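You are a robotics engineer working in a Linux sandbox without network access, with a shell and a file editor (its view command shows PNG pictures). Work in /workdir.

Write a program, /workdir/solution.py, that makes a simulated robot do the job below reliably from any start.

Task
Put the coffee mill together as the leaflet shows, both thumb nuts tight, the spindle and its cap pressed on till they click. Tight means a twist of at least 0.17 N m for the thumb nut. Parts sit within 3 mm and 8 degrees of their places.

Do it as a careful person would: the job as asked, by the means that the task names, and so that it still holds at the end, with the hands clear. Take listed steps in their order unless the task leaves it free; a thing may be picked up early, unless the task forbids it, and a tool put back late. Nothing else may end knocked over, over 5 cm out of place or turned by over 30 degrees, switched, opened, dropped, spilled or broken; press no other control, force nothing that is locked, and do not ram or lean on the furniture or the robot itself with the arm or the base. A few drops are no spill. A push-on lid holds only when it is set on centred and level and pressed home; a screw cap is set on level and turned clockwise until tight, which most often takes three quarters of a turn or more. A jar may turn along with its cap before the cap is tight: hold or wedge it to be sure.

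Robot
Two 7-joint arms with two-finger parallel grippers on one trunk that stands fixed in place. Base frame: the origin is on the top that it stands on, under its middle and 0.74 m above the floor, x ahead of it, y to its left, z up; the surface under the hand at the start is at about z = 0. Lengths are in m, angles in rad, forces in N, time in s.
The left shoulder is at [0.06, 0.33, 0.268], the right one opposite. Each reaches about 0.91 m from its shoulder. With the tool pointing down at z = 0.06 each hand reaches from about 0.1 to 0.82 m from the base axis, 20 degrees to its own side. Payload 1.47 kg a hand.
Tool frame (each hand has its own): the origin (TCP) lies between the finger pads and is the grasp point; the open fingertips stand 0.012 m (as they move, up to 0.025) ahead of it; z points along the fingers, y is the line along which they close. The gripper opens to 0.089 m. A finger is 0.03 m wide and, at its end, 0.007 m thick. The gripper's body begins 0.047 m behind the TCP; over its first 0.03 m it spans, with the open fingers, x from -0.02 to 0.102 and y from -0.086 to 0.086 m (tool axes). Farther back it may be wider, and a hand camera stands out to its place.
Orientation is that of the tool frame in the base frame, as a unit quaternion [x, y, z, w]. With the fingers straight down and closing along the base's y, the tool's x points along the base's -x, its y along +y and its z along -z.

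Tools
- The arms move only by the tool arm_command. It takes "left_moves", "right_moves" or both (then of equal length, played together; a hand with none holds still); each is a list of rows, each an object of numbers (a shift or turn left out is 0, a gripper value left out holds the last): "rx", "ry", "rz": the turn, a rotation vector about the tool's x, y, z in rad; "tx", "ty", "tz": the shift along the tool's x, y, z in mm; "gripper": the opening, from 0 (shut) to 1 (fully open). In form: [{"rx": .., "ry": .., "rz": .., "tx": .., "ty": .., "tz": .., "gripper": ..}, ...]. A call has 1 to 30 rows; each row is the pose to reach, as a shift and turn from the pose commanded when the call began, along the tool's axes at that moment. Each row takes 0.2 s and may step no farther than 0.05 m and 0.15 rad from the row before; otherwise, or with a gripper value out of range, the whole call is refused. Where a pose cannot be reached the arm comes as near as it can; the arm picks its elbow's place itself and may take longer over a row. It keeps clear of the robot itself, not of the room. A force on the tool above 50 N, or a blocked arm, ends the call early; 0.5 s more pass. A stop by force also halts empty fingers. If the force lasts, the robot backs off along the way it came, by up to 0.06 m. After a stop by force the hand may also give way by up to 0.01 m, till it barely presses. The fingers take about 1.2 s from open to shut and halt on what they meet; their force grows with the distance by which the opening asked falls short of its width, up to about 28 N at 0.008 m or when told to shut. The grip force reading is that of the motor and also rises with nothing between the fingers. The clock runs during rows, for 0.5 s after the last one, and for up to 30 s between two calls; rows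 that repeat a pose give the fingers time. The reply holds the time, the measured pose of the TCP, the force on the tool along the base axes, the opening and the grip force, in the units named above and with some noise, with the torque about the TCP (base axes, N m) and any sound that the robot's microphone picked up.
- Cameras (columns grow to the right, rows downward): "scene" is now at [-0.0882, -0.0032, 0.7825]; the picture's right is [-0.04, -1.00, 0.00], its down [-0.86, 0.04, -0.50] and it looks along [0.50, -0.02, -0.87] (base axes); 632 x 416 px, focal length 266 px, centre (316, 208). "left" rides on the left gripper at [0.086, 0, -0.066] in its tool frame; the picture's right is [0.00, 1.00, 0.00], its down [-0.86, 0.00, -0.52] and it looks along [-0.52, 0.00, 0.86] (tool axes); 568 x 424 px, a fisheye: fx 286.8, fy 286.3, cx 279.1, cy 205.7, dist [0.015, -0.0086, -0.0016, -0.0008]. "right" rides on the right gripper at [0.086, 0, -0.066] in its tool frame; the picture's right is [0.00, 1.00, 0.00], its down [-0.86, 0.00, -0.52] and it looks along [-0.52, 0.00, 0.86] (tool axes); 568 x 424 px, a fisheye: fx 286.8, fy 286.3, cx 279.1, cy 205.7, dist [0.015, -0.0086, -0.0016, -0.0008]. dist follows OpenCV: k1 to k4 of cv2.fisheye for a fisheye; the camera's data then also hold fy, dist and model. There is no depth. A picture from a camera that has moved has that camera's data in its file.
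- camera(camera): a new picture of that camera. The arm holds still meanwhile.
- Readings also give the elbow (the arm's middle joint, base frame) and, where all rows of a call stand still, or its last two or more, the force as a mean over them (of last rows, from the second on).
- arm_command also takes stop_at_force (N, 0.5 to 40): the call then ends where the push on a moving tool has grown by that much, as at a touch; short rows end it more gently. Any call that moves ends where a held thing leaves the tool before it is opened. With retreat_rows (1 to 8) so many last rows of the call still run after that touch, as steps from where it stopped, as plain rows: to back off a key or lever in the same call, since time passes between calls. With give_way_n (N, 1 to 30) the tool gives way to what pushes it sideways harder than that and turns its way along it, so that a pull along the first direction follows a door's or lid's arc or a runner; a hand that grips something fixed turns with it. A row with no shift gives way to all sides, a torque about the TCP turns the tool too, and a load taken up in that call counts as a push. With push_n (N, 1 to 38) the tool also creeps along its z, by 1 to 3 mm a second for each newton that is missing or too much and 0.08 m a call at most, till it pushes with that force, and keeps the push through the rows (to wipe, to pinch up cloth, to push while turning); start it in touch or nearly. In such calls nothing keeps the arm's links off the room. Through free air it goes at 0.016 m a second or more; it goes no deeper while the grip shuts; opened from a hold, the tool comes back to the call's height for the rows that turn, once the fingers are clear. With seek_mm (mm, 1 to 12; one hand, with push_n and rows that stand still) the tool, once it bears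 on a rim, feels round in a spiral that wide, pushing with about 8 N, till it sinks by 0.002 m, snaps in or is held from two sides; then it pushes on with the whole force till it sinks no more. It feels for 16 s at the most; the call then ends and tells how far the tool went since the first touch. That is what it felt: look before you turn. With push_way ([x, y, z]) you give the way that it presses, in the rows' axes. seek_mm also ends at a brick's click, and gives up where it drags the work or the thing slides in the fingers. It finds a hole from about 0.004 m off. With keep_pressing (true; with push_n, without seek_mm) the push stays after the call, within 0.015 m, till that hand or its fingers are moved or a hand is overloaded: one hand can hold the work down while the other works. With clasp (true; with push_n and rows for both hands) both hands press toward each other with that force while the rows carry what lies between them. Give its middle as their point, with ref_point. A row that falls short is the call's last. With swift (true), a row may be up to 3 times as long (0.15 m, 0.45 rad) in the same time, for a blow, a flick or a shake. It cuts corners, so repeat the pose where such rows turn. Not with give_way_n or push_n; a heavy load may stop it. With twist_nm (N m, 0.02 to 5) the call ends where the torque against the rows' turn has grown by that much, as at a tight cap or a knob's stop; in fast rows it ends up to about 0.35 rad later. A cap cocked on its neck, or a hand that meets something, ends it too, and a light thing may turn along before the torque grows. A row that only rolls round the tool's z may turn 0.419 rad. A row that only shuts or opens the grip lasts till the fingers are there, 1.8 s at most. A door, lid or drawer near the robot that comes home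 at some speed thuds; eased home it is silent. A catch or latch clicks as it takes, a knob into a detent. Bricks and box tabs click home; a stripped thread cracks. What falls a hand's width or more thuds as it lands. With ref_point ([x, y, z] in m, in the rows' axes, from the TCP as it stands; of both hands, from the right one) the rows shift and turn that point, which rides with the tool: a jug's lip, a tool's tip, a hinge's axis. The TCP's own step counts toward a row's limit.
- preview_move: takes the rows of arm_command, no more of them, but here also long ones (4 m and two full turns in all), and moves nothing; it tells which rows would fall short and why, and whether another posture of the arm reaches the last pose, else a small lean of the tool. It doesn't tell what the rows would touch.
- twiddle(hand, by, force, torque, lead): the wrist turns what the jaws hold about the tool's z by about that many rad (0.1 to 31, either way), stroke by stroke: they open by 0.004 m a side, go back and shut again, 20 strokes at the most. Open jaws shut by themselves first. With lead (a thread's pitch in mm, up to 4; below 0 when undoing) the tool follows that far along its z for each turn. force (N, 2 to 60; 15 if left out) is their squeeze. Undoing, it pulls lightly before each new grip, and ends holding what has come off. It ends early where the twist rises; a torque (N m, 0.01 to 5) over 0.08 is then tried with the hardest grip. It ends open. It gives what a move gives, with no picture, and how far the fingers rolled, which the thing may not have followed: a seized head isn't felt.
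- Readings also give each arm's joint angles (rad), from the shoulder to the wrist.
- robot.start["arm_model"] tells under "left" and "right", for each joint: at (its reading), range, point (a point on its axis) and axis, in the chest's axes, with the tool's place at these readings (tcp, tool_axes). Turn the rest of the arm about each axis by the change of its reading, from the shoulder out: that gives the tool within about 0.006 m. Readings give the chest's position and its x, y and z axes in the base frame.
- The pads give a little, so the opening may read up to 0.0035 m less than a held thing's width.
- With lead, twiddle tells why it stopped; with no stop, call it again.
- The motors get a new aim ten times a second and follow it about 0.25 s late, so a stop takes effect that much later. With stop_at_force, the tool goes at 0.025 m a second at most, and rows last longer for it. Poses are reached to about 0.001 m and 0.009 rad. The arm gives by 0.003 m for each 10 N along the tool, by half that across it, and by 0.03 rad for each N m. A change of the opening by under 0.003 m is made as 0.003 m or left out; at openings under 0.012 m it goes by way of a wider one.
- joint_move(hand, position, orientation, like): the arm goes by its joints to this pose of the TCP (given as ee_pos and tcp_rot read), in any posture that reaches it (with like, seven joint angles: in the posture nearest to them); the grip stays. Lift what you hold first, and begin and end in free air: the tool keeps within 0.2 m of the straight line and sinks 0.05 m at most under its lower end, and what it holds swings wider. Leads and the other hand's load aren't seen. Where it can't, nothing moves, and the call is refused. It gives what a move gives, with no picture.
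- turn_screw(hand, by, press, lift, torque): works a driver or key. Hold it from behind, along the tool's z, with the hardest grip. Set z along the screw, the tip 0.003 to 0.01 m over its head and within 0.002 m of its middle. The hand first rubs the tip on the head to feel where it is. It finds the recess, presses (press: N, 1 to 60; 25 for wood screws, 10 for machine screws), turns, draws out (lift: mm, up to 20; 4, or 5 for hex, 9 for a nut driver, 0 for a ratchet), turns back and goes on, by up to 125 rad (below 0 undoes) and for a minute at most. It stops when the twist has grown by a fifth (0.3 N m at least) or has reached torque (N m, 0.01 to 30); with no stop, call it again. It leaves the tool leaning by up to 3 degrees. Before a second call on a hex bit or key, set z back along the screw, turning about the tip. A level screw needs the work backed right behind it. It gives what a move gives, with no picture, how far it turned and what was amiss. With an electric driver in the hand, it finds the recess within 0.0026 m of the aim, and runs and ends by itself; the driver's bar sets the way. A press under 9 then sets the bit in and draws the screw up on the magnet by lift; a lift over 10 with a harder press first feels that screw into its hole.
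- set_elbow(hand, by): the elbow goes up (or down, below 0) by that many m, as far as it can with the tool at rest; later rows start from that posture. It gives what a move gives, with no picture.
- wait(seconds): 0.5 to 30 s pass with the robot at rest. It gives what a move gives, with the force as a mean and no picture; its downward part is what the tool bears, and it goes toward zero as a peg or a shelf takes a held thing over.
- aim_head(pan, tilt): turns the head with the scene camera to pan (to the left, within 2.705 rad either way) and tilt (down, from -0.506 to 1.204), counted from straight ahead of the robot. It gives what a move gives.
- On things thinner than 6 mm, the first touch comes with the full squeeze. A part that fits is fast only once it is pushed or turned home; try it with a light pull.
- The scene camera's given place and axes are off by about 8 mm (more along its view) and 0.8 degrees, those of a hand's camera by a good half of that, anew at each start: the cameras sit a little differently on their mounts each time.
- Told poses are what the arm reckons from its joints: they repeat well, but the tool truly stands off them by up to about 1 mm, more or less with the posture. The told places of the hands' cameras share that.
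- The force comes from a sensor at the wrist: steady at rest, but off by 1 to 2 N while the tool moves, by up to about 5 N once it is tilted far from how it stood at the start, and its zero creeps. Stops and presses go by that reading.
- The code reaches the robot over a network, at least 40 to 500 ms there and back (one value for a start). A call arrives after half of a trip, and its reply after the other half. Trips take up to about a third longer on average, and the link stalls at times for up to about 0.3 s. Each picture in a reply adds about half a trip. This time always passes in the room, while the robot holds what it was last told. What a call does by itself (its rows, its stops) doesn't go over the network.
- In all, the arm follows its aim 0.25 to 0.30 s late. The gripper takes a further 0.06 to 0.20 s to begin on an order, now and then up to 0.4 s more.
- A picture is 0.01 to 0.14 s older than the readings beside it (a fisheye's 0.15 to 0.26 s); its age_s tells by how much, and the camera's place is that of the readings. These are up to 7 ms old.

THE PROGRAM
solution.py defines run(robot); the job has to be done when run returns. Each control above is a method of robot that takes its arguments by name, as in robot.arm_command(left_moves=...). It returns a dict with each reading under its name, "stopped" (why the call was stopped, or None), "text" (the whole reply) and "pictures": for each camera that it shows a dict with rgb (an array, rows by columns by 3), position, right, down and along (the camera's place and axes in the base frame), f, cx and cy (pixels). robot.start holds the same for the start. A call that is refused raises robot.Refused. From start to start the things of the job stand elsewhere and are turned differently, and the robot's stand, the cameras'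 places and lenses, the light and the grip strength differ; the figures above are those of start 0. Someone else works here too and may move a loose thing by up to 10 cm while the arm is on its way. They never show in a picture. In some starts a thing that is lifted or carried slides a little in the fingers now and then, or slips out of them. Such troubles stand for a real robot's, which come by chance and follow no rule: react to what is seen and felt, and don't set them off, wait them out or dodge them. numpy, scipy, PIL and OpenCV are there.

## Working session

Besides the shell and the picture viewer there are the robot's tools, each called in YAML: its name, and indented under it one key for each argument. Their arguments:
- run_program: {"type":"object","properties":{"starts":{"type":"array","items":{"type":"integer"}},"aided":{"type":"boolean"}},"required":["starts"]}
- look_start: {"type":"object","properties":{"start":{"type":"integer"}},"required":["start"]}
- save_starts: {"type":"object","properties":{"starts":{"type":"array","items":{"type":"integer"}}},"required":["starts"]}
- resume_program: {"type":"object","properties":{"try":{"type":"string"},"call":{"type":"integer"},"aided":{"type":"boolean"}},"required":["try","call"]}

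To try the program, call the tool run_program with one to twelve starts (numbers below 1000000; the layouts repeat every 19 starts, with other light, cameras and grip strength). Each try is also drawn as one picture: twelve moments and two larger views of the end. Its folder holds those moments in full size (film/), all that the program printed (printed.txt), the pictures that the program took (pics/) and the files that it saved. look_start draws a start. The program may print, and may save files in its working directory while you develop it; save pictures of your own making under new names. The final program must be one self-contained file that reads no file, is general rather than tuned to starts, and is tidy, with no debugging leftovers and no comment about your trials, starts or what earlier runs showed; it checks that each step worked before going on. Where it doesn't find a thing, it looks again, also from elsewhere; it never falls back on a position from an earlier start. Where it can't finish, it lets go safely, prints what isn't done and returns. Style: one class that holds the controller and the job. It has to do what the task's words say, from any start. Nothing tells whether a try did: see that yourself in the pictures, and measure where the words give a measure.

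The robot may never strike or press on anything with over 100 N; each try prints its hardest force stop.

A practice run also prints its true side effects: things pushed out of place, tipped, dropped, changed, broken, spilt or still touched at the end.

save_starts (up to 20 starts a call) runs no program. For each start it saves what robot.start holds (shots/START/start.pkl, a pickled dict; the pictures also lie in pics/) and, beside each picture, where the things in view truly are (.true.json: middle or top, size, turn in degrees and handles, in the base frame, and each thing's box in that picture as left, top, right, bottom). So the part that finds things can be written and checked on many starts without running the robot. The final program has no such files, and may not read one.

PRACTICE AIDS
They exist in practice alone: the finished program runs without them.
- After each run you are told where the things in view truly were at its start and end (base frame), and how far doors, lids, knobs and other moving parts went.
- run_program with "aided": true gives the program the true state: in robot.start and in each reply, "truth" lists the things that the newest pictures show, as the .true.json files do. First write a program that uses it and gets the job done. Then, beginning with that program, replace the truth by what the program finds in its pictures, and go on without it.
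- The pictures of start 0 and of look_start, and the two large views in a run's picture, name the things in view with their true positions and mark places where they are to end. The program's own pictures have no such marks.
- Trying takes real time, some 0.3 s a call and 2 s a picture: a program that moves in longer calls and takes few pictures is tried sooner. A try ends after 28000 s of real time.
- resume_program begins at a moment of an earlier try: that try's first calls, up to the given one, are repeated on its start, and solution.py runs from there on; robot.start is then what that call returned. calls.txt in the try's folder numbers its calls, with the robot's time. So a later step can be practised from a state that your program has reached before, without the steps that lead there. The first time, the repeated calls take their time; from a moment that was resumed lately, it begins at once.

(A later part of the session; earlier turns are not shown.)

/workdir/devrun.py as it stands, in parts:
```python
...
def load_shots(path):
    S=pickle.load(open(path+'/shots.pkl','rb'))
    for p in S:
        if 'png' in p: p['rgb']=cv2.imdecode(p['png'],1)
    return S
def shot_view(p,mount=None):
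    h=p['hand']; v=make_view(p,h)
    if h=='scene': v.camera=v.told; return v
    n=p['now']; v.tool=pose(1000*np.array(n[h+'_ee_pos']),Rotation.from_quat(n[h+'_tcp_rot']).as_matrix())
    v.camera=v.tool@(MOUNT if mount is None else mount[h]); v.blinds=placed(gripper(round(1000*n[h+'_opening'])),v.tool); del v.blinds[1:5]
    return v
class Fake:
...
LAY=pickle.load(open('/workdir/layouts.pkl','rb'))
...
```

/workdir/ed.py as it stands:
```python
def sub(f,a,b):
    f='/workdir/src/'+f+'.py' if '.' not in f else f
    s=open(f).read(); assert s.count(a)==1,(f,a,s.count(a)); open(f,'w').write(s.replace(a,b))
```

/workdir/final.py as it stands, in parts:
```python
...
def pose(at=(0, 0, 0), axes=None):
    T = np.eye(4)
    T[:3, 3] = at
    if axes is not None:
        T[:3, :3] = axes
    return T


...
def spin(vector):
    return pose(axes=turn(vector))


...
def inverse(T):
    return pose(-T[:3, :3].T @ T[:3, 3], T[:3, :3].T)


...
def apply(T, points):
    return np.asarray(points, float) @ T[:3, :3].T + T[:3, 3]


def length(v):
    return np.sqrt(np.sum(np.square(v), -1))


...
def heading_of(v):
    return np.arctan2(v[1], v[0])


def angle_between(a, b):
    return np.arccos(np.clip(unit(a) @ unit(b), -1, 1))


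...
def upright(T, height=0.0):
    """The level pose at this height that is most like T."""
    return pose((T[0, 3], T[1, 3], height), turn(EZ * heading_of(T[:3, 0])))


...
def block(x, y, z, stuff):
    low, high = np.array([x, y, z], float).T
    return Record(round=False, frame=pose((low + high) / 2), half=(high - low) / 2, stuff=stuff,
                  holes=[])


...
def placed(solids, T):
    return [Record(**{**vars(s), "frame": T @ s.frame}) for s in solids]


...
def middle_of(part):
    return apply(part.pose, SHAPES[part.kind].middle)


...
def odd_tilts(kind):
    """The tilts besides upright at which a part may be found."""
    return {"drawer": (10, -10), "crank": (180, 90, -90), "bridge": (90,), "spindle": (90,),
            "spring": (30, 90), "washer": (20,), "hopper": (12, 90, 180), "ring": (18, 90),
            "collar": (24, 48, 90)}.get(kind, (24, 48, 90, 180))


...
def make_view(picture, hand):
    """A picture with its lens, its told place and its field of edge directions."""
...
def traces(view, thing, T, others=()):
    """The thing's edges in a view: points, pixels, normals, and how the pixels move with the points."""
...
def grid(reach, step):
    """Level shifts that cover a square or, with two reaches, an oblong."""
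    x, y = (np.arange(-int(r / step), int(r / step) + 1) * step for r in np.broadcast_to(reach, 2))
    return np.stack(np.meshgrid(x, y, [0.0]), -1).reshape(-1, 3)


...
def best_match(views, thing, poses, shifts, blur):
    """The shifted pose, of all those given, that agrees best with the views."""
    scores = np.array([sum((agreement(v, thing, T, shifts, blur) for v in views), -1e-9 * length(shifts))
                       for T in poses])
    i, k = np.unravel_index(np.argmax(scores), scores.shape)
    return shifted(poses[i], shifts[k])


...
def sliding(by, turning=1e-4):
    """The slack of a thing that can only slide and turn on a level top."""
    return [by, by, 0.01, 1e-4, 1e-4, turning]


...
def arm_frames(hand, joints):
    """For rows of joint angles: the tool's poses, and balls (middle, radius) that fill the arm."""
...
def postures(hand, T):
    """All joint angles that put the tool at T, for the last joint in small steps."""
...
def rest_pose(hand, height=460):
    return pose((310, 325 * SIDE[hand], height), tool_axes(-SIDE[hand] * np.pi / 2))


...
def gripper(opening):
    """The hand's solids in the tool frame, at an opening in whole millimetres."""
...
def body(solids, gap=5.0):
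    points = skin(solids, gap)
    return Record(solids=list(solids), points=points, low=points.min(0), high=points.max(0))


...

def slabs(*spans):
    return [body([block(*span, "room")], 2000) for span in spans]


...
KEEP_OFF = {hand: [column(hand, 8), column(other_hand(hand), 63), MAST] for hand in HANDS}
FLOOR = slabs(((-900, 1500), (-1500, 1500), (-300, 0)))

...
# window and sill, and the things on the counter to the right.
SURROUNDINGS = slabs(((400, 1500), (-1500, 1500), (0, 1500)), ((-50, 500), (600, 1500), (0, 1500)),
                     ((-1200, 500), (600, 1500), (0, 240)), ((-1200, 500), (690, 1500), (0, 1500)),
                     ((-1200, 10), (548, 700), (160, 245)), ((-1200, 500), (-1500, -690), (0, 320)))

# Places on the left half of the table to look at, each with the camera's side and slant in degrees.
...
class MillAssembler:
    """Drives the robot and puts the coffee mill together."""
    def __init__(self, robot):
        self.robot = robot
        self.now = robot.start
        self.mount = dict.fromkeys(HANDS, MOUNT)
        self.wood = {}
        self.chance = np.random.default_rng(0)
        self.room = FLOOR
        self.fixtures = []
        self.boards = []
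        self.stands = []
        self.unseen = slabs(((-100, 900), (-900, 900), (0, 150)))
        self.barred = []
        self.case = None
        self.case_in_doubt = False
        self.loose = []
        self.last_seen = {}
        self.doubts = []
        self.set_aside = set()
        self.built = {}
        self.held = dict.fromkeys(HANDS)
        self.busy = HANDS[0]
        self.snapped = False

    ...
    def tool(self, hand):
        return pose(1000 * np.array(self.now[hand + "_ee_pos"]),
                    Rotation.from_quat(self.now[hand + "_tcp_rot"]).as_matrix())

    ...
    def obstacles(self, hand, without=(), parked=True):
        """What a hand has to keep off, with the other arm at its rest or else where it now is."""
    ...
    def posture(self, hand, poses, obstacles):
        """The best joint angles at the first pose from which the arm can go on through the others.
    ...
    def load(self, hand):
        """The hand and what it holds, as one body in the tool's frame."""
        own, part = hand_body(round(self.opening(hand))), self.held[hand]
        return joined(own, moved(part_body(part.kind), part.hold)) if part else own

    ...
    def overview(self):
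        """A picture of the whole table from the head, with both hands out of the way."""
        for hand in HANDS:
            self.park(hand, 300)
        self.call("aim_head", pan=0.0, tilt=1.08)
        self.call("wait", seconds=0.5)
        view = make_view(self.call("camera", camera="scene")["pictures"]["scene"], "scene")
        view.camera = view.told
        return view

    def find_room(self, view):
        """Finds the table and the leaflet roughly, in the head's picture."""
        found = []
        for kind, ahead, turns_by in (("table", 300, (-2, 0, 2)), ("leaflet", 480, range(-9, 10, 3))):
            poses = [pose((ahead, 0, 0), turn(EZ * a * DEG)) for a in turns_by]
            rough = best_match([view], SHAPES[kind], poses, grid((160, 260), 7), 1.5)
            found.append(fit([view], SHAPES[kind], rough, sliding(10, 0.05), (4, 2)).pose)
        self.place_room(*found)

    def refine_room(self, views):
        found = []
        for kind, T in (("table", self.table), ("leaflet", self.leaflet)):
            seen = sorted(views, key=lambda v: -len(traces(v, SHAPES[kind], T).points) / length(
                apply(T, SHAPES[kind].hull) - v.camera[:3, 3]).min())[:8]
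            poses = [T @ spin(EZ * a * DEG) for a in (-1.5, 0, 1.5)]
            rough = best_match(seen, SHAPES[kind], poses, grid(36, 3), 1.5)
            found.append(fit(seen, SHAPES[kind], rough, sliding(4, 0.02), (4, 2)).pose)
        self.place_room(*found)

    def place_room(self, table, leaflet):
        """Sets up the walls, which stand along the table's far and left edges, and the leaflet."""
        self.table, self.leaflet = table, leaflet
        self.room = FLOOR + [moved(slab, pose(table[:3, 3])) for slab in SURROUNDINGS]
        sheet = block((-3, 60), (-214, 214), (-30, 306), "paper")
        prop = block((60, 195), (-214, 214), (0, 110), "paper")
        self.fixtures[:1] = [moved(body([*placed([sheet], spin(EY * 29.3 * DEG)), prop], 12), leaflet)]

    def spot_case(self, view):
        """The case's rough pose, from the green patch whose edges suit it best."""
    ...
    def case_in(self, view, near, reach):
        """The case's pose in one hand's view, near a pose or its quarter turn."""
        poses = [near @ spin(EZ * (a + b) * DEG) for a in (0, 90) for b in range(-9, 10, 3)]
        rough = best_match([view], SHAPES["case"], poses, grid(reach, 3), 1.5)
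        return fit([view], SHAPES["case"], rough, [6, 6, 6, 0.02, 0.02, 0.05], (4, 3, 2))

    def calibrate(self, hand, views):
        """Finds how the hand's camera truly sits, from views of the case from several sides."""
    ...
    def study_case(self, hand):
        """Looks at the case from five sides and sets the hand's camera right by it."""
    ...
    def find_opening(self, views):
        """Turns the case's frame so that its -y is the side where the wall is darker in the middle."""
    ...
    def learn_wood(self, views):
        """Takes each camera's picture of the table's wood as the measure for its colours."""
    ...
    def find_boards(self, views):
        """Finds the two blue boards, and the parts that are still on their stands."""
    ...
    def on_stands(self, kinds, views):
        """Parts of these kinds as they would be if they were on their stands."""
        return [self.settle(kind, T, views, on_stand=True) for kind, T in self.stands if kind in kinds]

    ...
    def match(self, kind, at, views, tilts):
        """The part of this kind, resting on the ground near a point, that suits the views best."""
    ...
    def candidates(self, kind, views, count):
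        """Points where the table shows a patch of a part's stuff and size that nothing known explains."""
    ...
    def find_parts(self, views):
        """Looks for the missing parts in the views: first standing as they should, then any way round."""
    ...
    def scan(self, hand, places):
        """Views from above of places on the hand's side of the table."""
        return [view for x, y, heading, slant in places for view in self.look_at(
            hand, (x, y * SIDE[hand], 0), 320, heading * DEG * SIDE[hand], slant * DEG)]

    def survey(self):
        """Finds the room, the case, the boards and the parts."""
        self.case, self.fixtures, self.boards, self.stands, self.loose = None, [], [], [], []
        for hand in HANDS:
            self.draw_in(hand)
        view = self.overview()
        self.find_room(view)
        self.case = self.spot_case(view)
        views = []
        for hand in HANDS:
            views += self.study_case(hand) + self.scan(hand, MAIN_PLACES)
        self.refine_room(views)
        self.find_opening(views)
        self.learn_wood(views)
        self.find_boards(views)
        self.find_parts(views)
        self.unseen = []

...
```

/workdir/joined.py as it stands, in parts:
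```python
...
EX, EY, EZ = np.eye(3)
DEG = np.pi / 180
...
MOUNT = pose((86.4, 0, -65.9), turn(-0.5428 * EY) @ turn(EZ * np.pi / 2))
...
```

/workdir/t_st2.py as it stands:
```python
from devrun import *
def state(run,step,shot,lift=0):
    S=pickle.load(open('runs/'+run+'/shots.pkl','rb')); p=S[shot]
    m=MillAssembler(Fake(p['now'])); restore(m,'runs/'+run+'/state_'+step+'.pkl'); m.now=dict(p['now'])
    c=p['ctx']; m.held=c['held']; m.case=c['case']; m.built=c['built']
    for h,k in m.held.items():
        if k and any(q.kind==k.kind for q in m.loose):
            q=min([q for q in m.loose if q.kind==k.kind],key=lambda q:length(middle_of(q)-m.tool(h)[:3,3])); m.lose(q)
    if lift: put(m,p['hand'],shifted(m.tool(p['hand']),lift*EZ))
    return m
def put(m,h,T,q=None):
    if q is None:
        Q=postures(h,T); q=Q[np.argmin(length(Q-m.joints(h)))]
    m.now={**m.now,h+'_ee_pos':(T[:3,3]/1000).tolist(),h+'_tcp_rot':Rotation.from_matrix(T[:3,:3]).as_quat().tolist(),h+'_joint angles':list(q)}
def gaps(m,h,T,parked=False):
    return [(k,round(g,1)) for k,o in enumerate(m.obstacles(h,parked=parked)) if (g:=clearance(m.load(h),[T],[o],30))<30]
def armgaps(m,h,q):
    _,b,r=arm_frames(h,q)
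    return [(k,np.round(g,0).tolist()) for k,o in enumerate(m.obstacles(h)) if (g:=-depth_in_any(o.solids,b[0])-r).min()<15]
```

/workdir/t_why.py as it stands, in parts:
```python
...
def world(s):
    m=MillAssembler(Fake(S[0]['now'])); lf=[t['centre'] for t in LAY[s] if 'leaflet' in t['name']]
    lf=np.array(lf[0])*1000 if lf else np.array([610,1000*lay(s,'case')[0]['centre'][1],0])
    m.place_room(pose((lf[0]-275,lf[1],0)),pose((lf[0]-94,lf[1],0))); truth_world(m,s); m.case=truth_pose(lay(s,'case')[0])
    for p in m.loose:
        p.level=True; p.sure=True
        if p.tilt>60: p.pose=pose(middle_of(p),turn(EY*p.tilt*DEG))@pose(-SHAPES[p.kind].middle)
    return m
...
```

```bash
cd /workdir && cat > t_room.py <<'E'
from devrun import *
import sys,glob,io,contextlib
runs=sorted(glob.glob('runs/026_*')+glob.glob('runs/025_*')+glob.glob('runs/027_*'))
seen=set()
def refine(m,views,reach):
    found=[]
    for kind, T in (("table", m.table), ("leaflet", m.leaflet)):
        seen = sorted(views, key=lambda v: -len(traces(v, SHAPES[kind], T).points) / length(apply(T, SHAPES[kind].hull) - v.camera[:3, 3]).min())[:8]
        poses = [T @ spin(EZ * a * DEG) for a in (-1.5, 0, 1.5)]
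        rough = best_match(seen, SHAPES[kind], poses, grid(reach, 3), 1.5)
        f=fit(seen, SHAPES[kind], rough, sliding(4, 0.02), (4, 2)); found.append(f.pose)
    return found
for r in runs:
    s=int(r.split('start')[1])%19
    if s in seen: continue
    try: S=load_shots(r)
    except Exception as e: continue
    S0=[p for p in S if p['tag']=='survey']
    later=[p for p in S if p['tag']!='survey' and 'ctx' in p]
    if not later or sum(p['hand']=='scene' for p in S0)!=1: continue
    seen.add(s); mount=later[0]['ctx']['mount']
    m=MillAssembler(Fake(S[0]['now'])); m.find_room(shot_view(S0[0]))
    V=[shot_view(p,mount) for p in S0[1:]]; R=[v for v in V if v.hand=='right']
    f=lambda F:' '.join(f'({T[0,3]:4.0f},{T[1,3]:4.0f},{heading_of(T[:3,0])/DEG:4.1f})' for T in F)
    lf=[t['centre'] for t in LAY[s] if 'leaflet' in t['name']]
    print(r[5:],s,'rough',f([m.table,m.leaflet]),'right',f(refine(m,R,60)),'all',f(refine(m,V,60)),'lf',(np.array(lf[0][:2])*1000).round() if lf else None,flush=True)
E
time python t_room.py
```

```text
025_start21 2 rough ( 325, -62, 0.3) ( 523, -47, 2.0) right ( 328, -46, 0.1) ( 523, -42, 1.0) all ( 327, -55,-0.0) ( 522, -42, 1.5) lf None
025_start23 4 rough ( 264, -38,-0.4) ( 429, -27, 0.0) right ( 276, -54,-0.1) ( 468, -35,-2.2) all ( 276, -54,-0.2) ( 468, -35,-2.0) lf [562. -38.]
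025_start24 5 rough ( 332, -79, 0.6) ( 503, -87, 1.1) right ( 326,-104,-0.0) ( 515, -94, 0.9) all ( 326,-105, 0.0) ( 515, -96, 1.0) lf [610. -93.]
025_start26 7 rough ( 326,  45,-1.1) ( 498,  42,-2.6) right ( 326,  44,-0.2) ( 514,  54,-0.7) all ( 326,  43,-0.2) ( 513,  54,-0.5) lf [607.  53.]
025_start27 8 rough ( 245,  45,-0.1) ( 447,  34, 0.6) right ( 228,  44, 0.0) ( 422,  30, 0.2) all ( 226,  44, 0.0) ( 421,  29, 0.9) lf [516.  32.]
025_start28 9 rough ( 232,  96,-0.3) ( 425,  84,-2.0) right ( 228,  93, 0.1) ( 418,  86,-1.6) all ( 227,  93, 0.0) ( 416,  84,-1.4) lf [511.  82.]
025_start29 10 rough ( 333, 125, 0.8) ( 537,  94, 0.6) right ( 326,  98,-0.4) ( 517,  75, 0.9) all ( 324,  94, 0.3) ( 515,  72, 1.4) lf [610.  74.]
025_start31 12 rough ( 269, 103, 0.1) ( 428, 110, 0.1) right ( 228,  93, 0.1) ( 420,  88, 0.1) all ( 225,  93,-0.2) ( 418,  88, 1.1) lf [514.  89.]
025_start33 14 rough ( 335,  -9,-0.7) ( 544, -27, 1.8) right ( 325,  -5,-0.0) ( 516, -13,-0.6) all ( 327,  -5,-0.1) ( 516, -18,-0.7) lf None
025_start35 16 rough ( 265, -15,-0.4) ( 450,  11, 0.9) right ( 278,   5, 0.1) ( 461,  19, 1.2) all ( 278,  -5, 0.1) ( 460,  20, 1.2) lf [554.  21.]
025_start38 0 rough ( 351, -54,-1.8) ( 523, -53,-0.4) right ( 326, -55,-0.2) ( 507, -51,-0.6) all ( 326, -55,-0.1) ( 506, -50,-0.6) lf None
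025_start39 1 rough ( 274, 103, 0.4) ( 467,  75, 1.3) right ( 276,  94, 0.1) ( 464,  66, 0.6) all ( 276, 104,-0.1) ( 463,  66, 0.7) lf [558.  67.]
026_start30 11 rough ( 265, -76,-0.2) ( 429, -82,-0.9) right ( 278,-104,-0.1) ( 456, -99,-0.8) all ( 279, -93,-0.1) ( 455, -99,-0.1) lf [ 550. -100.]
026_start34 15 rough ( 233,  -1,-0.9) ( 432, -20,-3.2) right ( 226,  -4, 0.0) ( 417, -17,-2.9) all ( 228,  -4, 0.0) ( 417, -16,-2.5) lf [512. -21.]
026_start36 17 rough ( 322,  53, 0.6) ( 537,  38, 0.5) right ( 326,  43, 0.1) ( 526,  38,-0.4) all ( 324,  54,-0.0) ( 525,  38, 0.4) lf None
026_start37 18 rough ( 331,  41,-1.0) ( 517,  44,-0.8) right ( 326,  44,-0.0) ( 505,  50,-0.2) all ( 326,  45,-0.2) ( 505,  50, 0.2) lf None
027_start22 3 rough ( 317,  11, 0.3) ( 509,   7, 0.1) right ( 327,  -6,-0.1) ( 506,  -0,-0.4) all ( 327,  -5,-0.2) ( 506,   1,-0.1) lf [600.   0.]
027_start25 6 rough ( 328,  48,-0.4) ( 523,  87,-0.9) right ( 326,  44, 0.2) ( 528,  95,-0.3) all ( 325,  43,-0.1) ( 529,  89, 0.8) lf None
real	0m52.772s
user	1m5.278s
sys	0m1.567s
```

```bash
cd /workdir && cat t_pics.py; echo; cat runs/028_start45/printed.txt | cut -c1-150 | head -40; ls runs/028_start45/pics | head -60 | tr '\n' ' '; cat runs/028_start45/pics/$(ls runs/028_start45/pics | sed -n 9p); python - <<'E'
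from devrun import *
for t in LAY[7]: print(t['name'],np.round(np.array(t['centre'])*1000),t.get('tilt'),t.get('turn'))
E
```

```text
import sys,cv2,numpy as np,glob
run=sys.argv[1]; ims=[]
for n in sys.argv[2:]:
    f=glob.glob(f'runs/{run}/pics/{int(n):03d}_*.png')[0]; im=cv2.imread(f); im=cv2.resize(im,(568,424))
    im=(255*(im/255.)**0.7).astype(np.uint8); cv2.putText(im,f.split('/')[-1],(5,20),0,.7,(0,255,255),2); ims.append(im)
while len(ims)%3: ims.append(0*ims[0])
cv2.imwrite('v/a.png',np.vstack([np.hstack(ims[i:i+3]) for i in range(0,len(ims),3)]))

Trouble at 389 s, with the spring: the fingers did not close on the spring.
Trouble at 1288 s, with the crank: the crank is no longer where it was.
Trouble at 1430 s, with the crank: the crank was not found.
Trouble at 1573 s, with the crank: the crank was not found.
Trouble at 1718 s, with the crank: the crank was not found.
Trouble at 1949 s, with the crank: the crank was not found.
Trouble at 2086 s, with the crank: the crank was not found.
Trouble at 2369 s, with the crank: the crank was not found.
Trouble at 2496 s, with the crank: the crank was not found.
Trouble at 2625 s, with the crank: the crank was not found.
Trouble at 2754 s, with the crank: the crank was not found.
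Trouble at 2886 s, with the crank: the crank was not found.
Trouble at 3019 s, with the crank: the crank was not found.
Trouble at 3054 s, with the crank: no grip was found for the crank.
Trouble at 3258 s, with the crank: the crank was not found.
Trouble at 3398 s, with the crank: the crank was not found.
Trouble at 3535 s, with the crank: the crank was not found.
Not done: crank, cap, grip
000_left.json 000_left.png 000_right.json 000_right.png 000_scene.json 000_scene.png 008_scene.json 008_scene.png 013_left.json 013_left.png 017_left.json 017_left.png 023_left.json 023_left.png 027_left.json 027_left.png 030_left.json 030_left.png 035_left.json 035_left.png 039_left.json 039_left.png 043_left.json 043_left.png 047_left.json 047_left.png 052_right.json 052_right.png 056_right.json 056_right.png 059_right.json 059_right.png 063_right.json 063_right.png 066_right.json 066_right.png 071_right.json 071_right.png 075_right.json 075_right.png 079_right.json 079_right.png 083_right.json 083_right.png 088_left.json 088_left.png 091_left.json 091_left.png 095_left.json 095_left.png 1000_left.json 1000_left.png 1003_left.json 1003_left.png 1007_right.json 1007_right.png 1010_right.json 1010_right.png 1013_right.json 1013_right.png {"position": [0.3895, 0.0098, 0.3021], "right": [-0.6997, -0.7145, -0.0013], "down": [-0.671, 0.6565, 0.3447], "along": [-0.2454, 0.242, -0.9387], "f": 286.8, "cx": 279.1, "cy": 205.7, "fy": 286.3, "dist": [0.015, -0.0086, -0.0016, -0.0008], "model": "fisheye", "age_s": 0.208}coffee mill case [322.  65.  72.] 0 None
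grounds box [247. 417.  26.] 7 None
cone burr [437. 398.  20.] 0 None
ring burr [546. 309.  12.] 0 None
burr spring [353. 323.  19.] 0 None
thrust washer [289. 343.  18.] 0 None
copper hopper [367. 443.  33.] 0 None
bridge bar [ 460. -150.   20.] 0 None
grind collar [ 322. -250.   17.] 0 None
crank arm [ 508. -319.   17.] 11 None
crank grip [196. -72.  18.] 0 None
mill spindle [429. 243.  63.] 0 None
thumb nut [469. -62.  10.] 43 None
thumb nut [ 334. -395.    7.] 0 None
spindle cap [ 350. -205.   16.] 0 None
coffee mill leaflet [607.  53. 133.] 0 None
blue burr board [358. 331.  17.] 0 None
```

```bash
cd /workdir && grep -h "  known" runs/02[4-79]_*/log.txt | grep -v "\[\] missing \[\]" | cut -c1-200 | head -90
```

```text
  known [('crank', 0.65, 0)] missing []
  known [('nut', 1.08, 13), ('cone', 0.8, 25)] missing []
  known [('drawer', 0.82, 6), ('nut', 0.78, 51)] missing ['grip']
  known [('cone', 0.81, 3), ('hopper', 0.79, 8)] missing []
  known [('hopper', 0.79, 8), ('grip', 0.0, 0), ('cone', np.float64(0.55), 0)] missing []
  known [('collar', 0.9, 0), ('grip', 0.55, 0)] missing []
  known [('collar', 0.9, 0), ('grip', 0.55, 0)] missing []
  known [] missing ['crank']
  known [('crank', 0.69, 101)] missing []
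  known [] missing ['crank']
  known [] missing ['crank']
  known [] missing ['crank']
  known [('crank', 0.66, 95)] missing []
  known [] missing ['crank']
  known [] missing ['crank']
  known [] missing ['crank']
  known [('crank', 0.8, 97)] missing []
  known [('hopper', 0.78, 13), ('drawer', 0.77, 11)] missing ['collar']
  known [('collar', 0.88, 0)] missing []
  known [('nut', 0.92, 32), ('crank', 0.9, 9), ('drawer', 0.79, 7), ('spring', 0.69, 0)] missing []
  known [('collar', 0.96, 24), ('hopper', 0.89, 13)] missing []
  known [('cone', 0.84, 25), ('drawer', 0.74, 6)] missing []
  known [('collar', 0.94, 23), ('crank', 0.77, 8), ('drawer', 0.74, 7), ('ring', 0.68, 18)] missing ['grip']
  known [] missing ['grip']
  known [('grip', 0.6, 94)] missing []
  known [('spring', 0.7, 0)] missing []
  known [('collar', 0.92, 0), ('ring', 0.76, 15), ('drawer', 0.71, 10)] missing []
  known [('spring', 0.7, 0)] missing []
  known [('spring', 0.7, 0)] missing []
  known [('bridge', 0.85, 8)] missing []
  known [('crank', 0.81, 7), ('grip', 0.86, 180), ('hopper', 0.64, 11)] missing []
  known [('crank', 0.81, 7), ('grip', 0.86, 180), ('collar', 0.76, 0)] missing []
  known [('crank', 0.93, 8), ('grip', 0.9, 180), ('hopper', 0.62, 12)] missing []
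  known [('collar', 0.91, 0), ('crank', 0.7, 0), ('grip', 0.59, 0)] missing []
  known [('grip', 0.59, 0)] missing ['crank']
  known [('grip', 0.59, 0)] missing ['crank']
  known [('grip', 0.59, 0)] missing ['crank']
  known [('grip', 0.59, 0)] missing ['crank']
  known [('grip', 0.59, 0)] missing ['crank']
  known [('grip', 0.59, 0)] missing ['crank']
  known [('grip', 0.59, 0)] missing ['crank']
  known [('grip', 0.59, 0)] missing ['crank']
  known [('grip', 0.59, 0)] missing ['crank']
  known [('grip', 0.59, 0)] missing ['crank']
  known [('grip', 0.59, 0)] missing ['crank']
  known [('grip', 0.59, 0)] missing ['crank']
  known [('grip', 0.59, 0)] missing ['crank']
  known [('grip', 0.59, 0)] missing ['crank']
  known [('grip', 0.59, 0)] missing ['crank']
  known [('grip', 0.59, 0)] missing ['crank']
  known [('grip', 0.59, 0)] missing ['crank']
  known [('grip', 0.59, 0)] missing ['crank']
  known [('grip', 0.59, 0)] missing ['crank']
  known [('grip', 0.59, 0)] missing ['crank']
  known [('grip', 0.59, 0)] missing ['crank']
  known [('grip', 0.59, 0)] missing ['crank']
  known [('grip', 0.59, 0)] missing ['crank']
  known [('grip', 0.59, 0)] missing ['crank']
  known [('grip', 0.59, 0)] missing ['crank']
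  known [('grip', 0.59, 0)] missing ['crank']
  known [('grip', 0.59, 0)] missing ['crank']
  known [('grip', 0.59, 0)] missing ['crank']
  known [('grip', 0.59, 0)] missing ['crank']
  known [('grip', 0.59, 0)] missing ['crank']
  known [('grip', 0.59, 0)] missing ['crank']
  known [('grip', 0.59, 0)] missing ['crank']
  known [('hopper', 0.78, 13), ('drawer', 0.77, 11)] missing ['collar']
  known [('hopper', 0.78, 13)] missing ['collar']
  known [('nut', 0.7, 177)] missing []
  known [('collar', 0.94, 25), ('hopper', 0.86, 13)] missing []
  known [('collar', 0.94, 25), ('hopper', 0.86, 13)] missing []
  known [('collar', 0.94, 25)] missing []
  known [('collar', 0.94, 24), ('ring', 0.78, 0), ('drawer', 0.75, 7), ('crank', 0.52, 171)] missing ['grip']
  known [] missing ['grip']
  known [('grip', 0.55, 92)] missing []
  known [('hopper', 0.78, 10), ('grip', 0.68, 0)] missing []
  known [('spring', 0.69, 0)] missing []
  known [('spring', 0.69, 0)] missing []
  known [('cap', 0.58, 177)] missing []
  known [('collar', 0.92, 0), ('ring', 0.78, 15), ('drawer', 0.7, 10)] missing []
  known [('cap', 0.69, 0)] missing []
  known [('collar', 0.92, 21), ('crank', 0.85, 7), ('hopper', 0.78, 11), ('grip', 0.68, 0), ('spring', 0.65, 0)] missing []
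  known [('spring', 0.68, 0)] missing []
  known [('ring', 0.97, 5), ('drawer', 0.8, 11), ('crank', 0.84, 7), ('grip', 0.57, 83)] missing []
  known [('spring', 0.72, 0)] missing ['hopper', 'grip']
  known [] missing ['hopper', 'grip']
  known [('spring', 0.68, 0), ('crank', 0.58, 91)] missing []
  known [('spring', 0.68, 0), ('crank', 0.8, 90)] missing []
  known [('spring', 0.68, 0), ('crank', 0.72, 90)] missing []
  known [('spring', 0.68, 0), ('crank', 0.72, 90)] missing []
```

```bash
cd /workdir && cat > tidy.py <<'E'
from devrun import *
import json,glob,io,contextlib
def pic_view(f,mount=None):
    d=json.load(open(f[:-4]+'.json')); d['rgb']=cv2.imread(f)[...,::-1].copy(); h=f.split('_')[-1][:-4]
    v=make_view(d,h); v.n=int(f.split('/')[-1].split('_')[0])
    if h=='scene': v.camera=v.told; return v
    v.tool=v.told@inverse(MOUNT); v.camera=v.tool@(MOUNT if mount is None else mount[h]); v.blinds=placed(gripper(89),v.tool); del v.blinds[1:5]
    return v
def pics(run): return sorted(glob.glob(f'runs/{run}/pics/*.png'),key=lambda f:int(f.split('/')[-1].split('_')[0]))
def replay(run,parts=True):
    F=[f for f in pics(run) if '/000_' not in f]
    V=[pic_view(f) for f in F[:19]]
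    m=MillAssembler(Fake({})); m.find_room(V[0]); m.case=m.spot_case(V[0])
    for k in (1,10):
        vs=V[k:k+5]; h=vs[0].hand; m.case=upright(m.case_in(vs[0],m.case,30).pose); m.calibrate(h,vs)
        for v in V[k:k+9]: assert v.hand==h; v.camera=v.tool@m.mount[h]
    V=V[1:]; m.refine_room(V); m.find_opening(V); m.learn_wood(V)
    if parts: m.find_boards(V); m.find_parts(V)
    m.unseen=[]
    return m,V
def later(m,run,*ns):
    out=[]
    for n in ns:
        v=pic_view(glob.glob(f'runs/{run}/pics/{n:03d}_*.png')[0],m.mount); v.wood=m.wood.get(v.hand); out.append(v)
    return out
def show(p): return f"{p.kind} {middle_of(p).round(0).tolist()} s={p.score:.2f} tilt={angle_between(p.pose[:3,2],EZ)/DEG:.0f}{' sure' if p.sure else ''}"
E
cat > t_45.py <<'E'
from tidy import *
m,V=replay('028_start45')
for p in m.loose: print(show(p))
print(m.stands and [show(p) for p in m.on_stands(['spring'],V)])
print([b[:3,3].round() for b in m.boards])
for at in m.candidates('crank',V,4): print(at.round(),[show(m.match('crank',at,V,t)) for t in ((0,),odd_tilts('crank'))])
pickle.dump((vars(m)|{'robot':None},V),open('v/m45.pkl','wb'))
E
time python t_45.py; cat lib.py | head -40; ls runs/028_start45/pics/*.png | sed 's/.*\///' | sort -n | sed -n 22,60p | tr '\n' ' '
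```

```text
  room table [ 2.42 -8.8  -0.14] [326.77  43.92]
  room leaflet [-7.99 -5.73 -1.99] [514.43  53.06]
  opening -0.01 6.4 12.35
  opening -0.58 8.2 12.47
  known [('drawer', 0.8, 7), ('nut', 1.02, 44), ('crank', 0.9, 10)] missing []
bridge [461.0, -151.0, 19.0] s=1.12 tilt=0 sure
spindle [429.0, 243.0, 63.0] s=0.76 tilt=0 sure
washer [290.0, 344.0, 18.0] s=1.15 tilt=0 sure
collar [323.0, -250.0, 17.0] s=1.07 tilt=0 sure
cone [437.0, 399.0, 20.0] s=1.02 tilt=0 sure
nut [335.0, -395.0, 7.0] s=1.01 tilt=0 sure
cap [351.0, -205.0, 16.0] s=0.90 tilt=0 sure
spring [354.0, 324.0, 19.0] s=0.81 tilt=0 sure
drawer [248.0, 417.0, 27.0] s=0.80 tilt=7
hopper [368.0, 444.0, 33.0] s=0.80 tilt=0 sure
ring [548.0, 310.0, 12.0] s=0.78 tilt=0 sure
nut [469.0, -62.0, 10.0] s=1.02 tilt=44
crank [508.0, -319.0, 17.0] s=0.90 tilt=10
grip [197.0, -72.0, 17.0] s=0.87 tilt=0 sure
['spring [361.0, 338.0, 19.0] s=0.21 tilt=0 sure']
[array([ 381., -195.,   -0.]), array([358., 333.,  -0.])]
[411. 452.  14.] ['crank [442.0, 453.0, 23.0] s=0.15 tilt=8', 'crank [433.0, 441.0, 18.0] s=0.38 tilt=98']
[567. 292.  14.] ['crank [533.0, 293.0, 13.0] s=0.28 tilt=0', 'crank [555.0, 265.0, 10.0] s=0.00 tilt=90']
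[327.  -0.  14.] ['crank [363.0, -0.0, 26.0] s=0.00 tilt=0', 'crank [363.0, -0.0, 26.0] s=0.00 tilt=0']
[443. 448.  14.] ['crank [413.0, 425.0, 20.0] s=0.19 tilt=0', 'crank [419.0, 460.0, 16.0] s=0.17 tilt=82']
import glob as _g, os as _o, linecache as _l
_src='\n\n'.join(open(_f).read().rstrip('\n')+'\n' for _f in sorted(_g.glob('/workdir/src/[a-y]_*.py')))
_name='/workdir/joined.py'
if not _o.path.exists(_name) or open(_name).read()!=_src: open(_name,'w').write(_src)
exec(compile(_src, _name, 'exec'), globals())
import pickle, json, time
NAMES={'coffee mill case':'case','grounds box':'drawer','cone burr':'cone','ring burr':'ring','burr spring':'spring','thrust washer':'washer','copper hopper':'hopper','bridge bar':'bridge','grind collar':'collar','crank arm':'crank','crank grip':'grip','mill spindle':'spindle','thumb nut':'nut','spindle cap':'cap'}
def truth_pose(t):
    n=NAMES[t['name']]; R=turn(EZ*(t['yaw']+90*(n=='drawer'))*DEG)
    return pose(1000*np.array(t['centre'])-R@SHAPES[n].middle,R)
def crop(view,t,half,n=400,gain=1.4,things=(),raw=None):
    t=np.array(t,float); e=view.camera[:3,3]; a=unit(t-e)
    r=np.cross(a,EZ) if abs(a[2])<0.97 else -view.camera[:3,0]; r=unit(r-a*(r@a)); dn=np.cross(a,r)
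    g=(np.arange(n)+.5)/n*2*half-half
    im=cv2.remap(view.rgb,project(view,t+g[None,:,None]*r+g[:,None,None]*dn).astype(np.float32),None,cv2.INTER_CUBIC)
    im=np.ascontiguousarray((255*np.clip(im/255.*gain,0,1)**0.8).astype(np.uint8))
    for k,(th,T) in enumerate(things):
        Y=traces(view,th,T).points-e; Y=Y*(((t-e)@a)/(Y@a))[:,None]+e-t
        for u,v in zip((Y@r+half)/(2*half)*n-.5,(Y@dn+half)/(2*half)*n-.5):
            cv2.circle(im,(int(u*8),int(v*8)),8,[(255,0,255),(0,255,0),(0,255,255)][k%3],-1,cv2.LINE_AA,3)
    return im
def save(name,ims,cols):
    h,w=ims[0].shape[:2]; rows=-(-len(ims)//cols); M=np.zeros((rows*h,cols*w,3),np.uint8)
    for i,im in enumerate(ims): M[i//cols*h:i//cols*h+h,i%cols*w:i%cols*w+w]=im
    cv2.imwrite(name,M[...,::-1])
np.set_printoptions(precision=2,suppress=True,linewidth=170)
083_right.png 088_left.png 091_left.png 095_left.png 101_left.png 107_left.png 114_left.png 136_left.png 141_left.png 147_left.png 154_left.png 161_left.png 166_left.png 172_left.png 183_left.png 190_left.png 195_left.png 201_left.png 213_left.png 217_right.png 220_right.png 224_right.png 228_right.png 238_right.png 241_right.png 244_right.png 247_right.png 251_right.png 254_right.png 257_right.png 260_right.png 264_right.png 267_right.png 270_right.png 274_right.png 280_right.png 285_right.png 304_right.png 308_left.png 
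real	1m2.502s
user	1m3.981s
sys	0m2.286s
```

```bash
cd /workdir && cat > t_45b.py <<'E'
from tidy import *
st,V=pickle.load(open('v/m45.pkl','rb')); m=MillAssembler(Fake({})); vars(m).update(st)
m.loose=[p for p in m.loose if p.kind not in('spring','crank')]
hub=apply([p for p in st['loose'] if p.kind=='crank'][0].pose,[[0,0,6],[76,0,15]]); print(hub)
for ns in ((217,220,224),(238,241,244),(247,251,254),(257,260,264),(267,270,274)):
    W=later(m,'028_start45',*ns)
    # where do the views aim
    A=sum(np.eye(3)-np.outer(v.camera[:3,2],v.camera[:3,2]) for v in W); b=sum((np.eye(3)-np.outer(v.camera[:3,2],v.camera[:3,2]))@v.camera[:3,3] for v in W); at=np.linalg.solve(A,b)
    print(ns,at.round(),[show(m.match(k,at,W,t)) for k in ('spring','crank') for t in ((0,),odd_tilts(k))])
for at in hub: print('survey',[show(m.match('spring',at,V,t)) for t in ((0,),odd_tilts('spring'))])
E
time python t_45b.py; python t_pics.py 028_start45 217 228 238 247 257 267 274 280 285
```

```text
[[ 490.48 -287.06   13.62]
 [ 526.26 -354.7    15.27]]
(217, 220, 224) [ 495. -289.   12.] ['spring [500.0, -295.0, 11.0] s=0.34 tilt=0', 'spring [493.0, -288.0, 13.0] s=0.47 tilt=89', 'crank [509.0, -320.0, 16.0] s=0.89 tilt=11', 'crank [510.0, -316.0, 14.0] s=0.39 tilt=177']
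(238, 241, 244) [ 492. -290.   14.] ['spring [486.0, -282.0, 19.0] s=0.41 tilt=6', 'spring [488.0, -285.0, 20.0] s=0.49 tilt=34', 'crank [496.0, -318.0, 17.0] s=0.54 tilt=10', 'crank [497.0, -324.0, 9.0] s=0.50 tilt=88']
(247, 251, 254) [ 486. -303.  -37.] ['spring [495.0, -311.0, 18.0] s=0.55 tilt=6', 'spring [494.0, -298.0, 14.0] s=0.51 tilt=89', 'crank [497.0, -323.0, 17.0] s=0.58 tilt=6', 'crank [495.0, -321.0, 7.0] s=0.59 tilt=169']
(257, 260, 264) [ 510. -340.   28.] ['spring [503.0, -326.0, 11.0] s=0.31 tilt=0', 'spring [501.0, -340.0, 8.0] s=0.41 tilt=85', 'crank [498.0, -320.0, 17.0] s=0.79 tilt=16', 'crank [502.0, -320.0, 11.0] s=0.27 tilt=175']
(267, 270, 274) [ 504. -309.   33.] ['spring [493.0, -312.0, 20.0] s=0.22 tilt=6', 'spring [493.0, -304.0, 13.0] s=0.47 tilt=83', 'crank [498.0, -320.0, 18.0] s=0.89 tilt=18', 'crank [497.0, -320.0, 10.0] s=0.49 tilt=172']
survey ['spring [487.0, -288.0, 19.0] s=0.60 tilt=0', 'spring [495.0, -290.0, 12.0] s=0.75 tilt=35']
survey ['spring [522.0, -345.0, 11.0] s=0.45 tilt=0', 'spring [517.0, -342.0, 13.0] s=0.38 tilt=29']
real	0m23.922s
user	0m24.786s
sys	0m1.025s
```

View /workdir/v/a.png

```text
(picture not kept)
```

```bash
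cd /workdir && python - <<'E'
import glob,re,ast,collections
import numpy as np
R=collections.defaultdict(list)
for f in sorted(glob.glob('runs/02[4-79]_*/log.txt')):
    L=open(f).read().split('\n')
    for i,l in enumerate(L):
        if l.startswith('  inspected'):
            x=eval(l[12:]); b=max(x,key=lambda t:t[1]); k=x[0][0]
            T=[t for t in L[i+1:i+3] if t.startswith('    TRUE '+k)]
            ok='?'
            for t in T:
                c=np.array(eval(re.search(r'(\[.*?\]) tilt',t).group(1)))*1000; bl=eval(t.split('believed')[1])
                if bl: ok='ok' if min(np.linalg.norm(c-np.array(q)) for q in bl)<5 or ok=='ok' else 'BAD'
            R[b[0],ok].append(round(float(b[1]),2))
for k in sorted(R): print(k,sorted(R[k]))
E
```

```text
('bridge', 'ok') [0.88, 1.03]
('cap', 'ok') [0.67, 0.98]
('collar', 'ok') [0.86, 0.88, 0.89, 0.9, 0.9, 0.92, 0.92, 1.0, 1.07, 1.08, 1.08]
('cone', '?') [-0.1]
('cone', 'ok') [0.79, 0.8, 0.81, 0.83, 0.88]
('crank', '?') [0.34, 0.41]
('crank', 'BAD') [0.62, 0.8]
('crank', 'ok') [0.5, 0.54, 0.57, 0.58, 0.59, 0.62, 0.63, 0.63, 0.64, 0.64, 0.65, 0.66, 0.66, 0.67, 0.67, 0.67, 0.67, 0.67, 0.68, 0.68, 0.68, 0.68, 0.69, 0.69, 0.69, 0.7, 0.7, 0.7, 0.71, 0.71, 0.71, 0.72, 0.73, 0.73, 0.74, 0.75, 0.76, 0.76, 0.77, 0.78, 0.78, 0.78, 0.79, 0.8, 0.8, 0.8, 0.82, 0.82, 0.83, 0.84, 0.84, 0.84, 0.85, 0.87, 0.87, 0.89, 0.89, 0.9, 0.9, 0.91, 0.91, 0.91, 0.91, 0.91, 0.91, 0.92, 0.94, 0.94, 0.94, 0.95, 0.95, 0.96, 0.96, 0.97]
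('drawer', 'ok') [0.73, 0.74, 0.74, 0.74, 0.74, 0.74, 0.74, 0.74, 0.75, 0.75, 0.75, 0.76, 0.76, 0.76, 0.76, 0.77, 0.77, 0.77, 0.77, 0.77, 0.78, 0.78, 0.79, 0.79, 0.79, 0.79, 0.79, 0.8, 0.8, 0.8, 0.8, 0.81, 0.81, 0.81, 0.81, 0.81, 0.81, 0.81, 0.82, 0.82, 0.82, 0.82, 0.82, 0.82, 0.83, 0.83, 0.84, 0.84, 0.84, 0.88, 0.88]
('grip', 'ok') [0.64, 0.72, 0.75, 0.76, 0.78, 0.82, 0.84, 0.86, 0.86, 0.87, 0.89, 0.89, 0.89, 0.96, 0.97]
('hopper', 'ok') [0.76, 0.79, 0.82, 0.82, 0.82, 0.82, 0.84, 0.84, 0.86, 0.86, 0.87, 0.94]
('nut', 'ok') [0.78, 0.83, 0.86, 0.93, 0.98, 1.09, 1.1]
('ring', 'ok') [0.81, 0.81, 0.83, 0.84, 0.86]
('spindle', 'ok') [0.76]
('spring', 'ok') [0.73, 0.78, 0.79, 0.81, 0.84, 0.84, 0.85, 0.87, 0.91]
```

```bash
cd /workdir && python - <<'E'
import glob,re,collections
import numpy as np
R=collections.defaultdict(list)
for f in sorted(glob.glob('runs/02[4-79]_*/log.txt')):
    for l in open(f):
        if l.startswith('  grasp off'):
            a=l.split('opening')[1].split(); R[float(a[1])].append(round(float(a[0])-float(a[1]),1))
for k in sorted(R): x=np.sort(R[k]); print(k,len(x),x[:5],np.median(x),x[-5:])
E
grep -h "^Trouble" runs/02[4-6]_*/log.txt runs/028_*/printed.txt | sed 's/Trouble at [0-9]* s, //' | sort | uniq -c | sort -rn | head -50; for d in runs/02[4-6]_*; do echo -n "$(basename $d): "; head -c 120 $d/printed.txt | head -1; done | grep -v "todo \[\]"
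```

```text
8.0 29 [-0.1 -0.1 -0.1 -0.1 -0.1] 0.1 [0.2 0.2 0.2 0.2 0.2]
14.0 27 [-0.1  0.   0.   0.1  0.1] 0.4 [0.4 0.4 0.5 0.5 0.5]
17.1 25 [-0.8 -0.5 -0.4 -0.4 -0.4] -0.3 [-0.3 -0.3 -0.3 -0.3 -0.3]
18.4 29 [-18.4  -0.5  -0.5  -0.5  -0.4] 0.3 [0.5 0.5 0.5 0.5 0.5]
19.8 58 [-1.1 -1.1 -1.1 -0.9 -0.9] -0.6 [0.2 0.2 0.3 0.3 0.3]
23.6 26 [-0.9 -0.8 -0.8 -0.8 -0.8] -0.1 [0.3 0.4 0.4 0.6 0.6]
24.0 28 [-0.1 -0.1 -0.1 -0.1 -0.1] 0.0 [0.1 0.2 0.2 0.2 0.2]
24.2 56 [-0.7 -0.7 -0.7 -0.7 -0.6] 0.6 [0.8 0.8 0.8 0.8 0.8]
24.5 29 [-0.1 -0.1 -0.1  0.   0. ] 0.3 [0.4 0.4 0.4 0.4 0.5]
29.8 27 [-1.4 -1.3 -1.3 -1.3 -1.3] -0.3 [0.1 0.2 0.2 0.2 0.3]
47.6 28 [-0.5 -0.4 -0.3 -0.3 -0.1] 0.1 [0.4 0.4 0.4 0.5 0.5]
56.3 57 [-0.1  0.   0.   0.   0. ] 0.1 [0.3 0.3 0.3 0.3 1.4]
60.2 28 [-1.9 -1.8 -1.7 -1.4 -1.4] -1.0 [-0.6 -0.6 -0.6 -0.5 -0.5]
     32 with the crank: the crank was not found.
     14 with the drawer: something is in the way of the drawer.
     13 with the spindle: the spindle did not click.
     11 with the collar: no way for the arm.
      9 with the drawer: there is no free spot for the drawer.
      7 with the drawer: no way for the arm.
      6 with the spindle: the spindle would not go on.
      5 with the drawer: the drawer did not go home.
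      4 with the crank: no grip was found for the crank.
      3 with the drawer: the arm met something on its way.
      3 with the collar: the collar would not go on.
      2 with the second nut: the nut slipped out of the fingers.
      2 with the ring: the ring slipped out of the fingers.
      2 with the hopper: the hopper is no longer where it was.
      2 with the drawer: the drawer would not go in.
      2 with the bridge: the bridge slipped out of the fingers.
      1 with the spring: the spring slipped out of the fingers.
      1 with the spring: the fingers did not close on the spring.
      1 with the second nut: no way for the arm.
      1 with the ring: the fingers did not close on the ring.
      1 with the hopper: the hopper would not go on.
      1 with the hopper: the hopper slipped out of the fingers.
      1 with the hopper: no way for the arm.
      1 with the grip: the grip would not go on.
      1 with the grip: no way for the arm.
      1 with the first nut: the nut slipped out of the fingers.
      1 with the drawer: the drawer slipped out of the fingers.
      1 with the crank: the crank slipped out of the fingers.
      1 with the crank: the crank is no longer where it was.
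      1 with the cone: the fingers did not close on the cone.
      1 with the cone: the cone slipped out of the fingers.
      1 with the collar: the collar is no longer where it was.
      1 with the cap: the cap slipped out of the fingers.
      1 with the cap: the cap is no longer where it was.
025_start24: ended todo ['collar'] cpu 132 troubles 11 pokes 21 pops 0 thuds 0
025_start27: ended todo ['drawer'] cpu 46 troubles 11 pokes 0 pops 0 thuds 0
025_start33: ended todo ['drawer'] cpu 221 troubles 11 pokes 0 pops 0 thuds 0
026_start21: ended todo ['crank'] cpu 548 troubles 17 pokes 41 pops 0 thuds 0
```

```bash
cd /workdir && cp -r src src_bak6 && python - <<'E'
from ed import sub
# --- walls
sub('f_space','''def slabs(*spans):
    return [body([block(*span, "room")], 2000) for span in spans]
''','''def slabs(spans, margin=0):
    return [body([block((x[0] - margin, x[1] + margin), (y[0] - margin, y[1] + margin), z, "room")], 2000)
            for x, y, z in spans]
''')
sub('f_space','FLOOR = slabs(((-900, 1500), (-1500, 1500), (-300, 0)))','FLOOR = slabs([((-900, 1500), (-1500, 1500), (-300, 0))])')
sub('f_space','''SURROUNDINGS = slabs(((400, 1500), (-1500, 1500), (0, 1500)), ((-50, 500), (600, 1500), (0, 1500)),
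                     ((-1200, 500), (600, 1500), (0, 240)), ((-1200, 500), (690, 1500), (0, 1500)),
                     ((-1200, 10), (548, 700), (160, 245)), ((-1200, 500), (-1500, -690), (0, 320)))
''','''SURROUNDINGS = (((408, 1500), (-1500, 1500), (0, 1500)), ((-50, 500), (600, 1500), (0, 1500)),
                ((-1200, 500), (600, 1500), (0, 240)), ((-1200, 500), (690, 1500), (0, 1500)),
                ((-1200, 10), (548, 700), (160, 245)), ((-1200, 500), (-1500, -690), (0, 320)))
''')
sub('g_motion','self.unseen = slabs(((-100, 900), (-900, 900), (0, 150)))','self.unseen = slabs([((-100, 900), (-900, 900), (0, 150))])')
sub('h_find','''(4, 2)).pose)
        self.place_room(*found)

    def refine_room''','''(4, 2)).pose)
        self.place_room(*found, margin=50)

    def refine_room''')
sub('h_find','grid(36, 3), 1.5)','grid(60, 3), 1.5)')
sub('h_find','''        self.place_room(*found)

    def place_room(self, table, leaflet):''','''        self.place_room(*found, margin=12)

    def place_room(self, table, leaflet, margin):''')
sub('h_find','for slab in SURROUNDINGS]','for slab in slabs(SURROUNDINGS, margin)]')
sub('j_search','''        """Finds the room, the case, the boards and the parts."""''','''        """Finds the room, the case, the boards and the parts; the right arm, which has more room, goes first."""''')
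sub('j_search','''        for hand in HANDS:
            views += self.study_case(hand) + self.scan(hand, MAIN_PLACES)
        self.refine_room(views)
''','''        for hand in ("right", "left"):
            views += self.study_case(hand) + self.scan(hand, MAIN_PLACES)
            self.refine_room(views)
''')
sub('t_why.py','m.place_room(pose((lf[0]-275,lf[1],0)),pose((lf[0]-94,lf[1],0)))','m.place_room(pose((lf[0]-281,lf[1],0)),pose((lf[0]-94,lf[1],0)),12)')
E
cat > t_rest.py <<'E'
from t_st2 import *
for h in HANDS:
    for z in (460,300):
        q=postures(h,rest_pose(h,z)); q=q[np.argmin(q[:, 2] ** 2 + q[:, 4] ** 2 + (q[:, 5] < 0))]
        _,b,r=arm_frames(h,q); print(h,z,q,(np.abs(b[0][:,1])+r).max())
m=MillAssembler(Fake(load_shots('runs/029_start49')[0]['now']))
for mg in (12,50):
  for ty in (-105,-135):
    m.place_room(pose((226,ty,0)),pose((415,ty,0)),mg); m.case=pose((300,0,0))
    print(mg,ty,[bool(m.posture('left',[rest_pose('left',z)],m.obstacles('left'))) for z in (460,300)], gaps(m,'left',rest_pose('left')))
E
python t_rest.py
```

```text
left 460 [ 0.02 -0.64 -0.    1.92 -0.    1.86 -1.55] 407.9027251629224
left 300 [ 0.02 -0.81 -0.    2.49 -0.    1.46 -1.55] 408.78716340867095
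right 460 [ 0.02 -0.64 -0.    1.92 -0.    1.86 -1.55] 407.9027251629158
right 300 [ 0.02 -0.81 -0.    2.49 -0.    1.46 -1.55] 408.78716340866356
12 -105 [True, True] []
12 -135 [True, True] []
50 -105 [True, True] []
50 -135 [True, True] []
```

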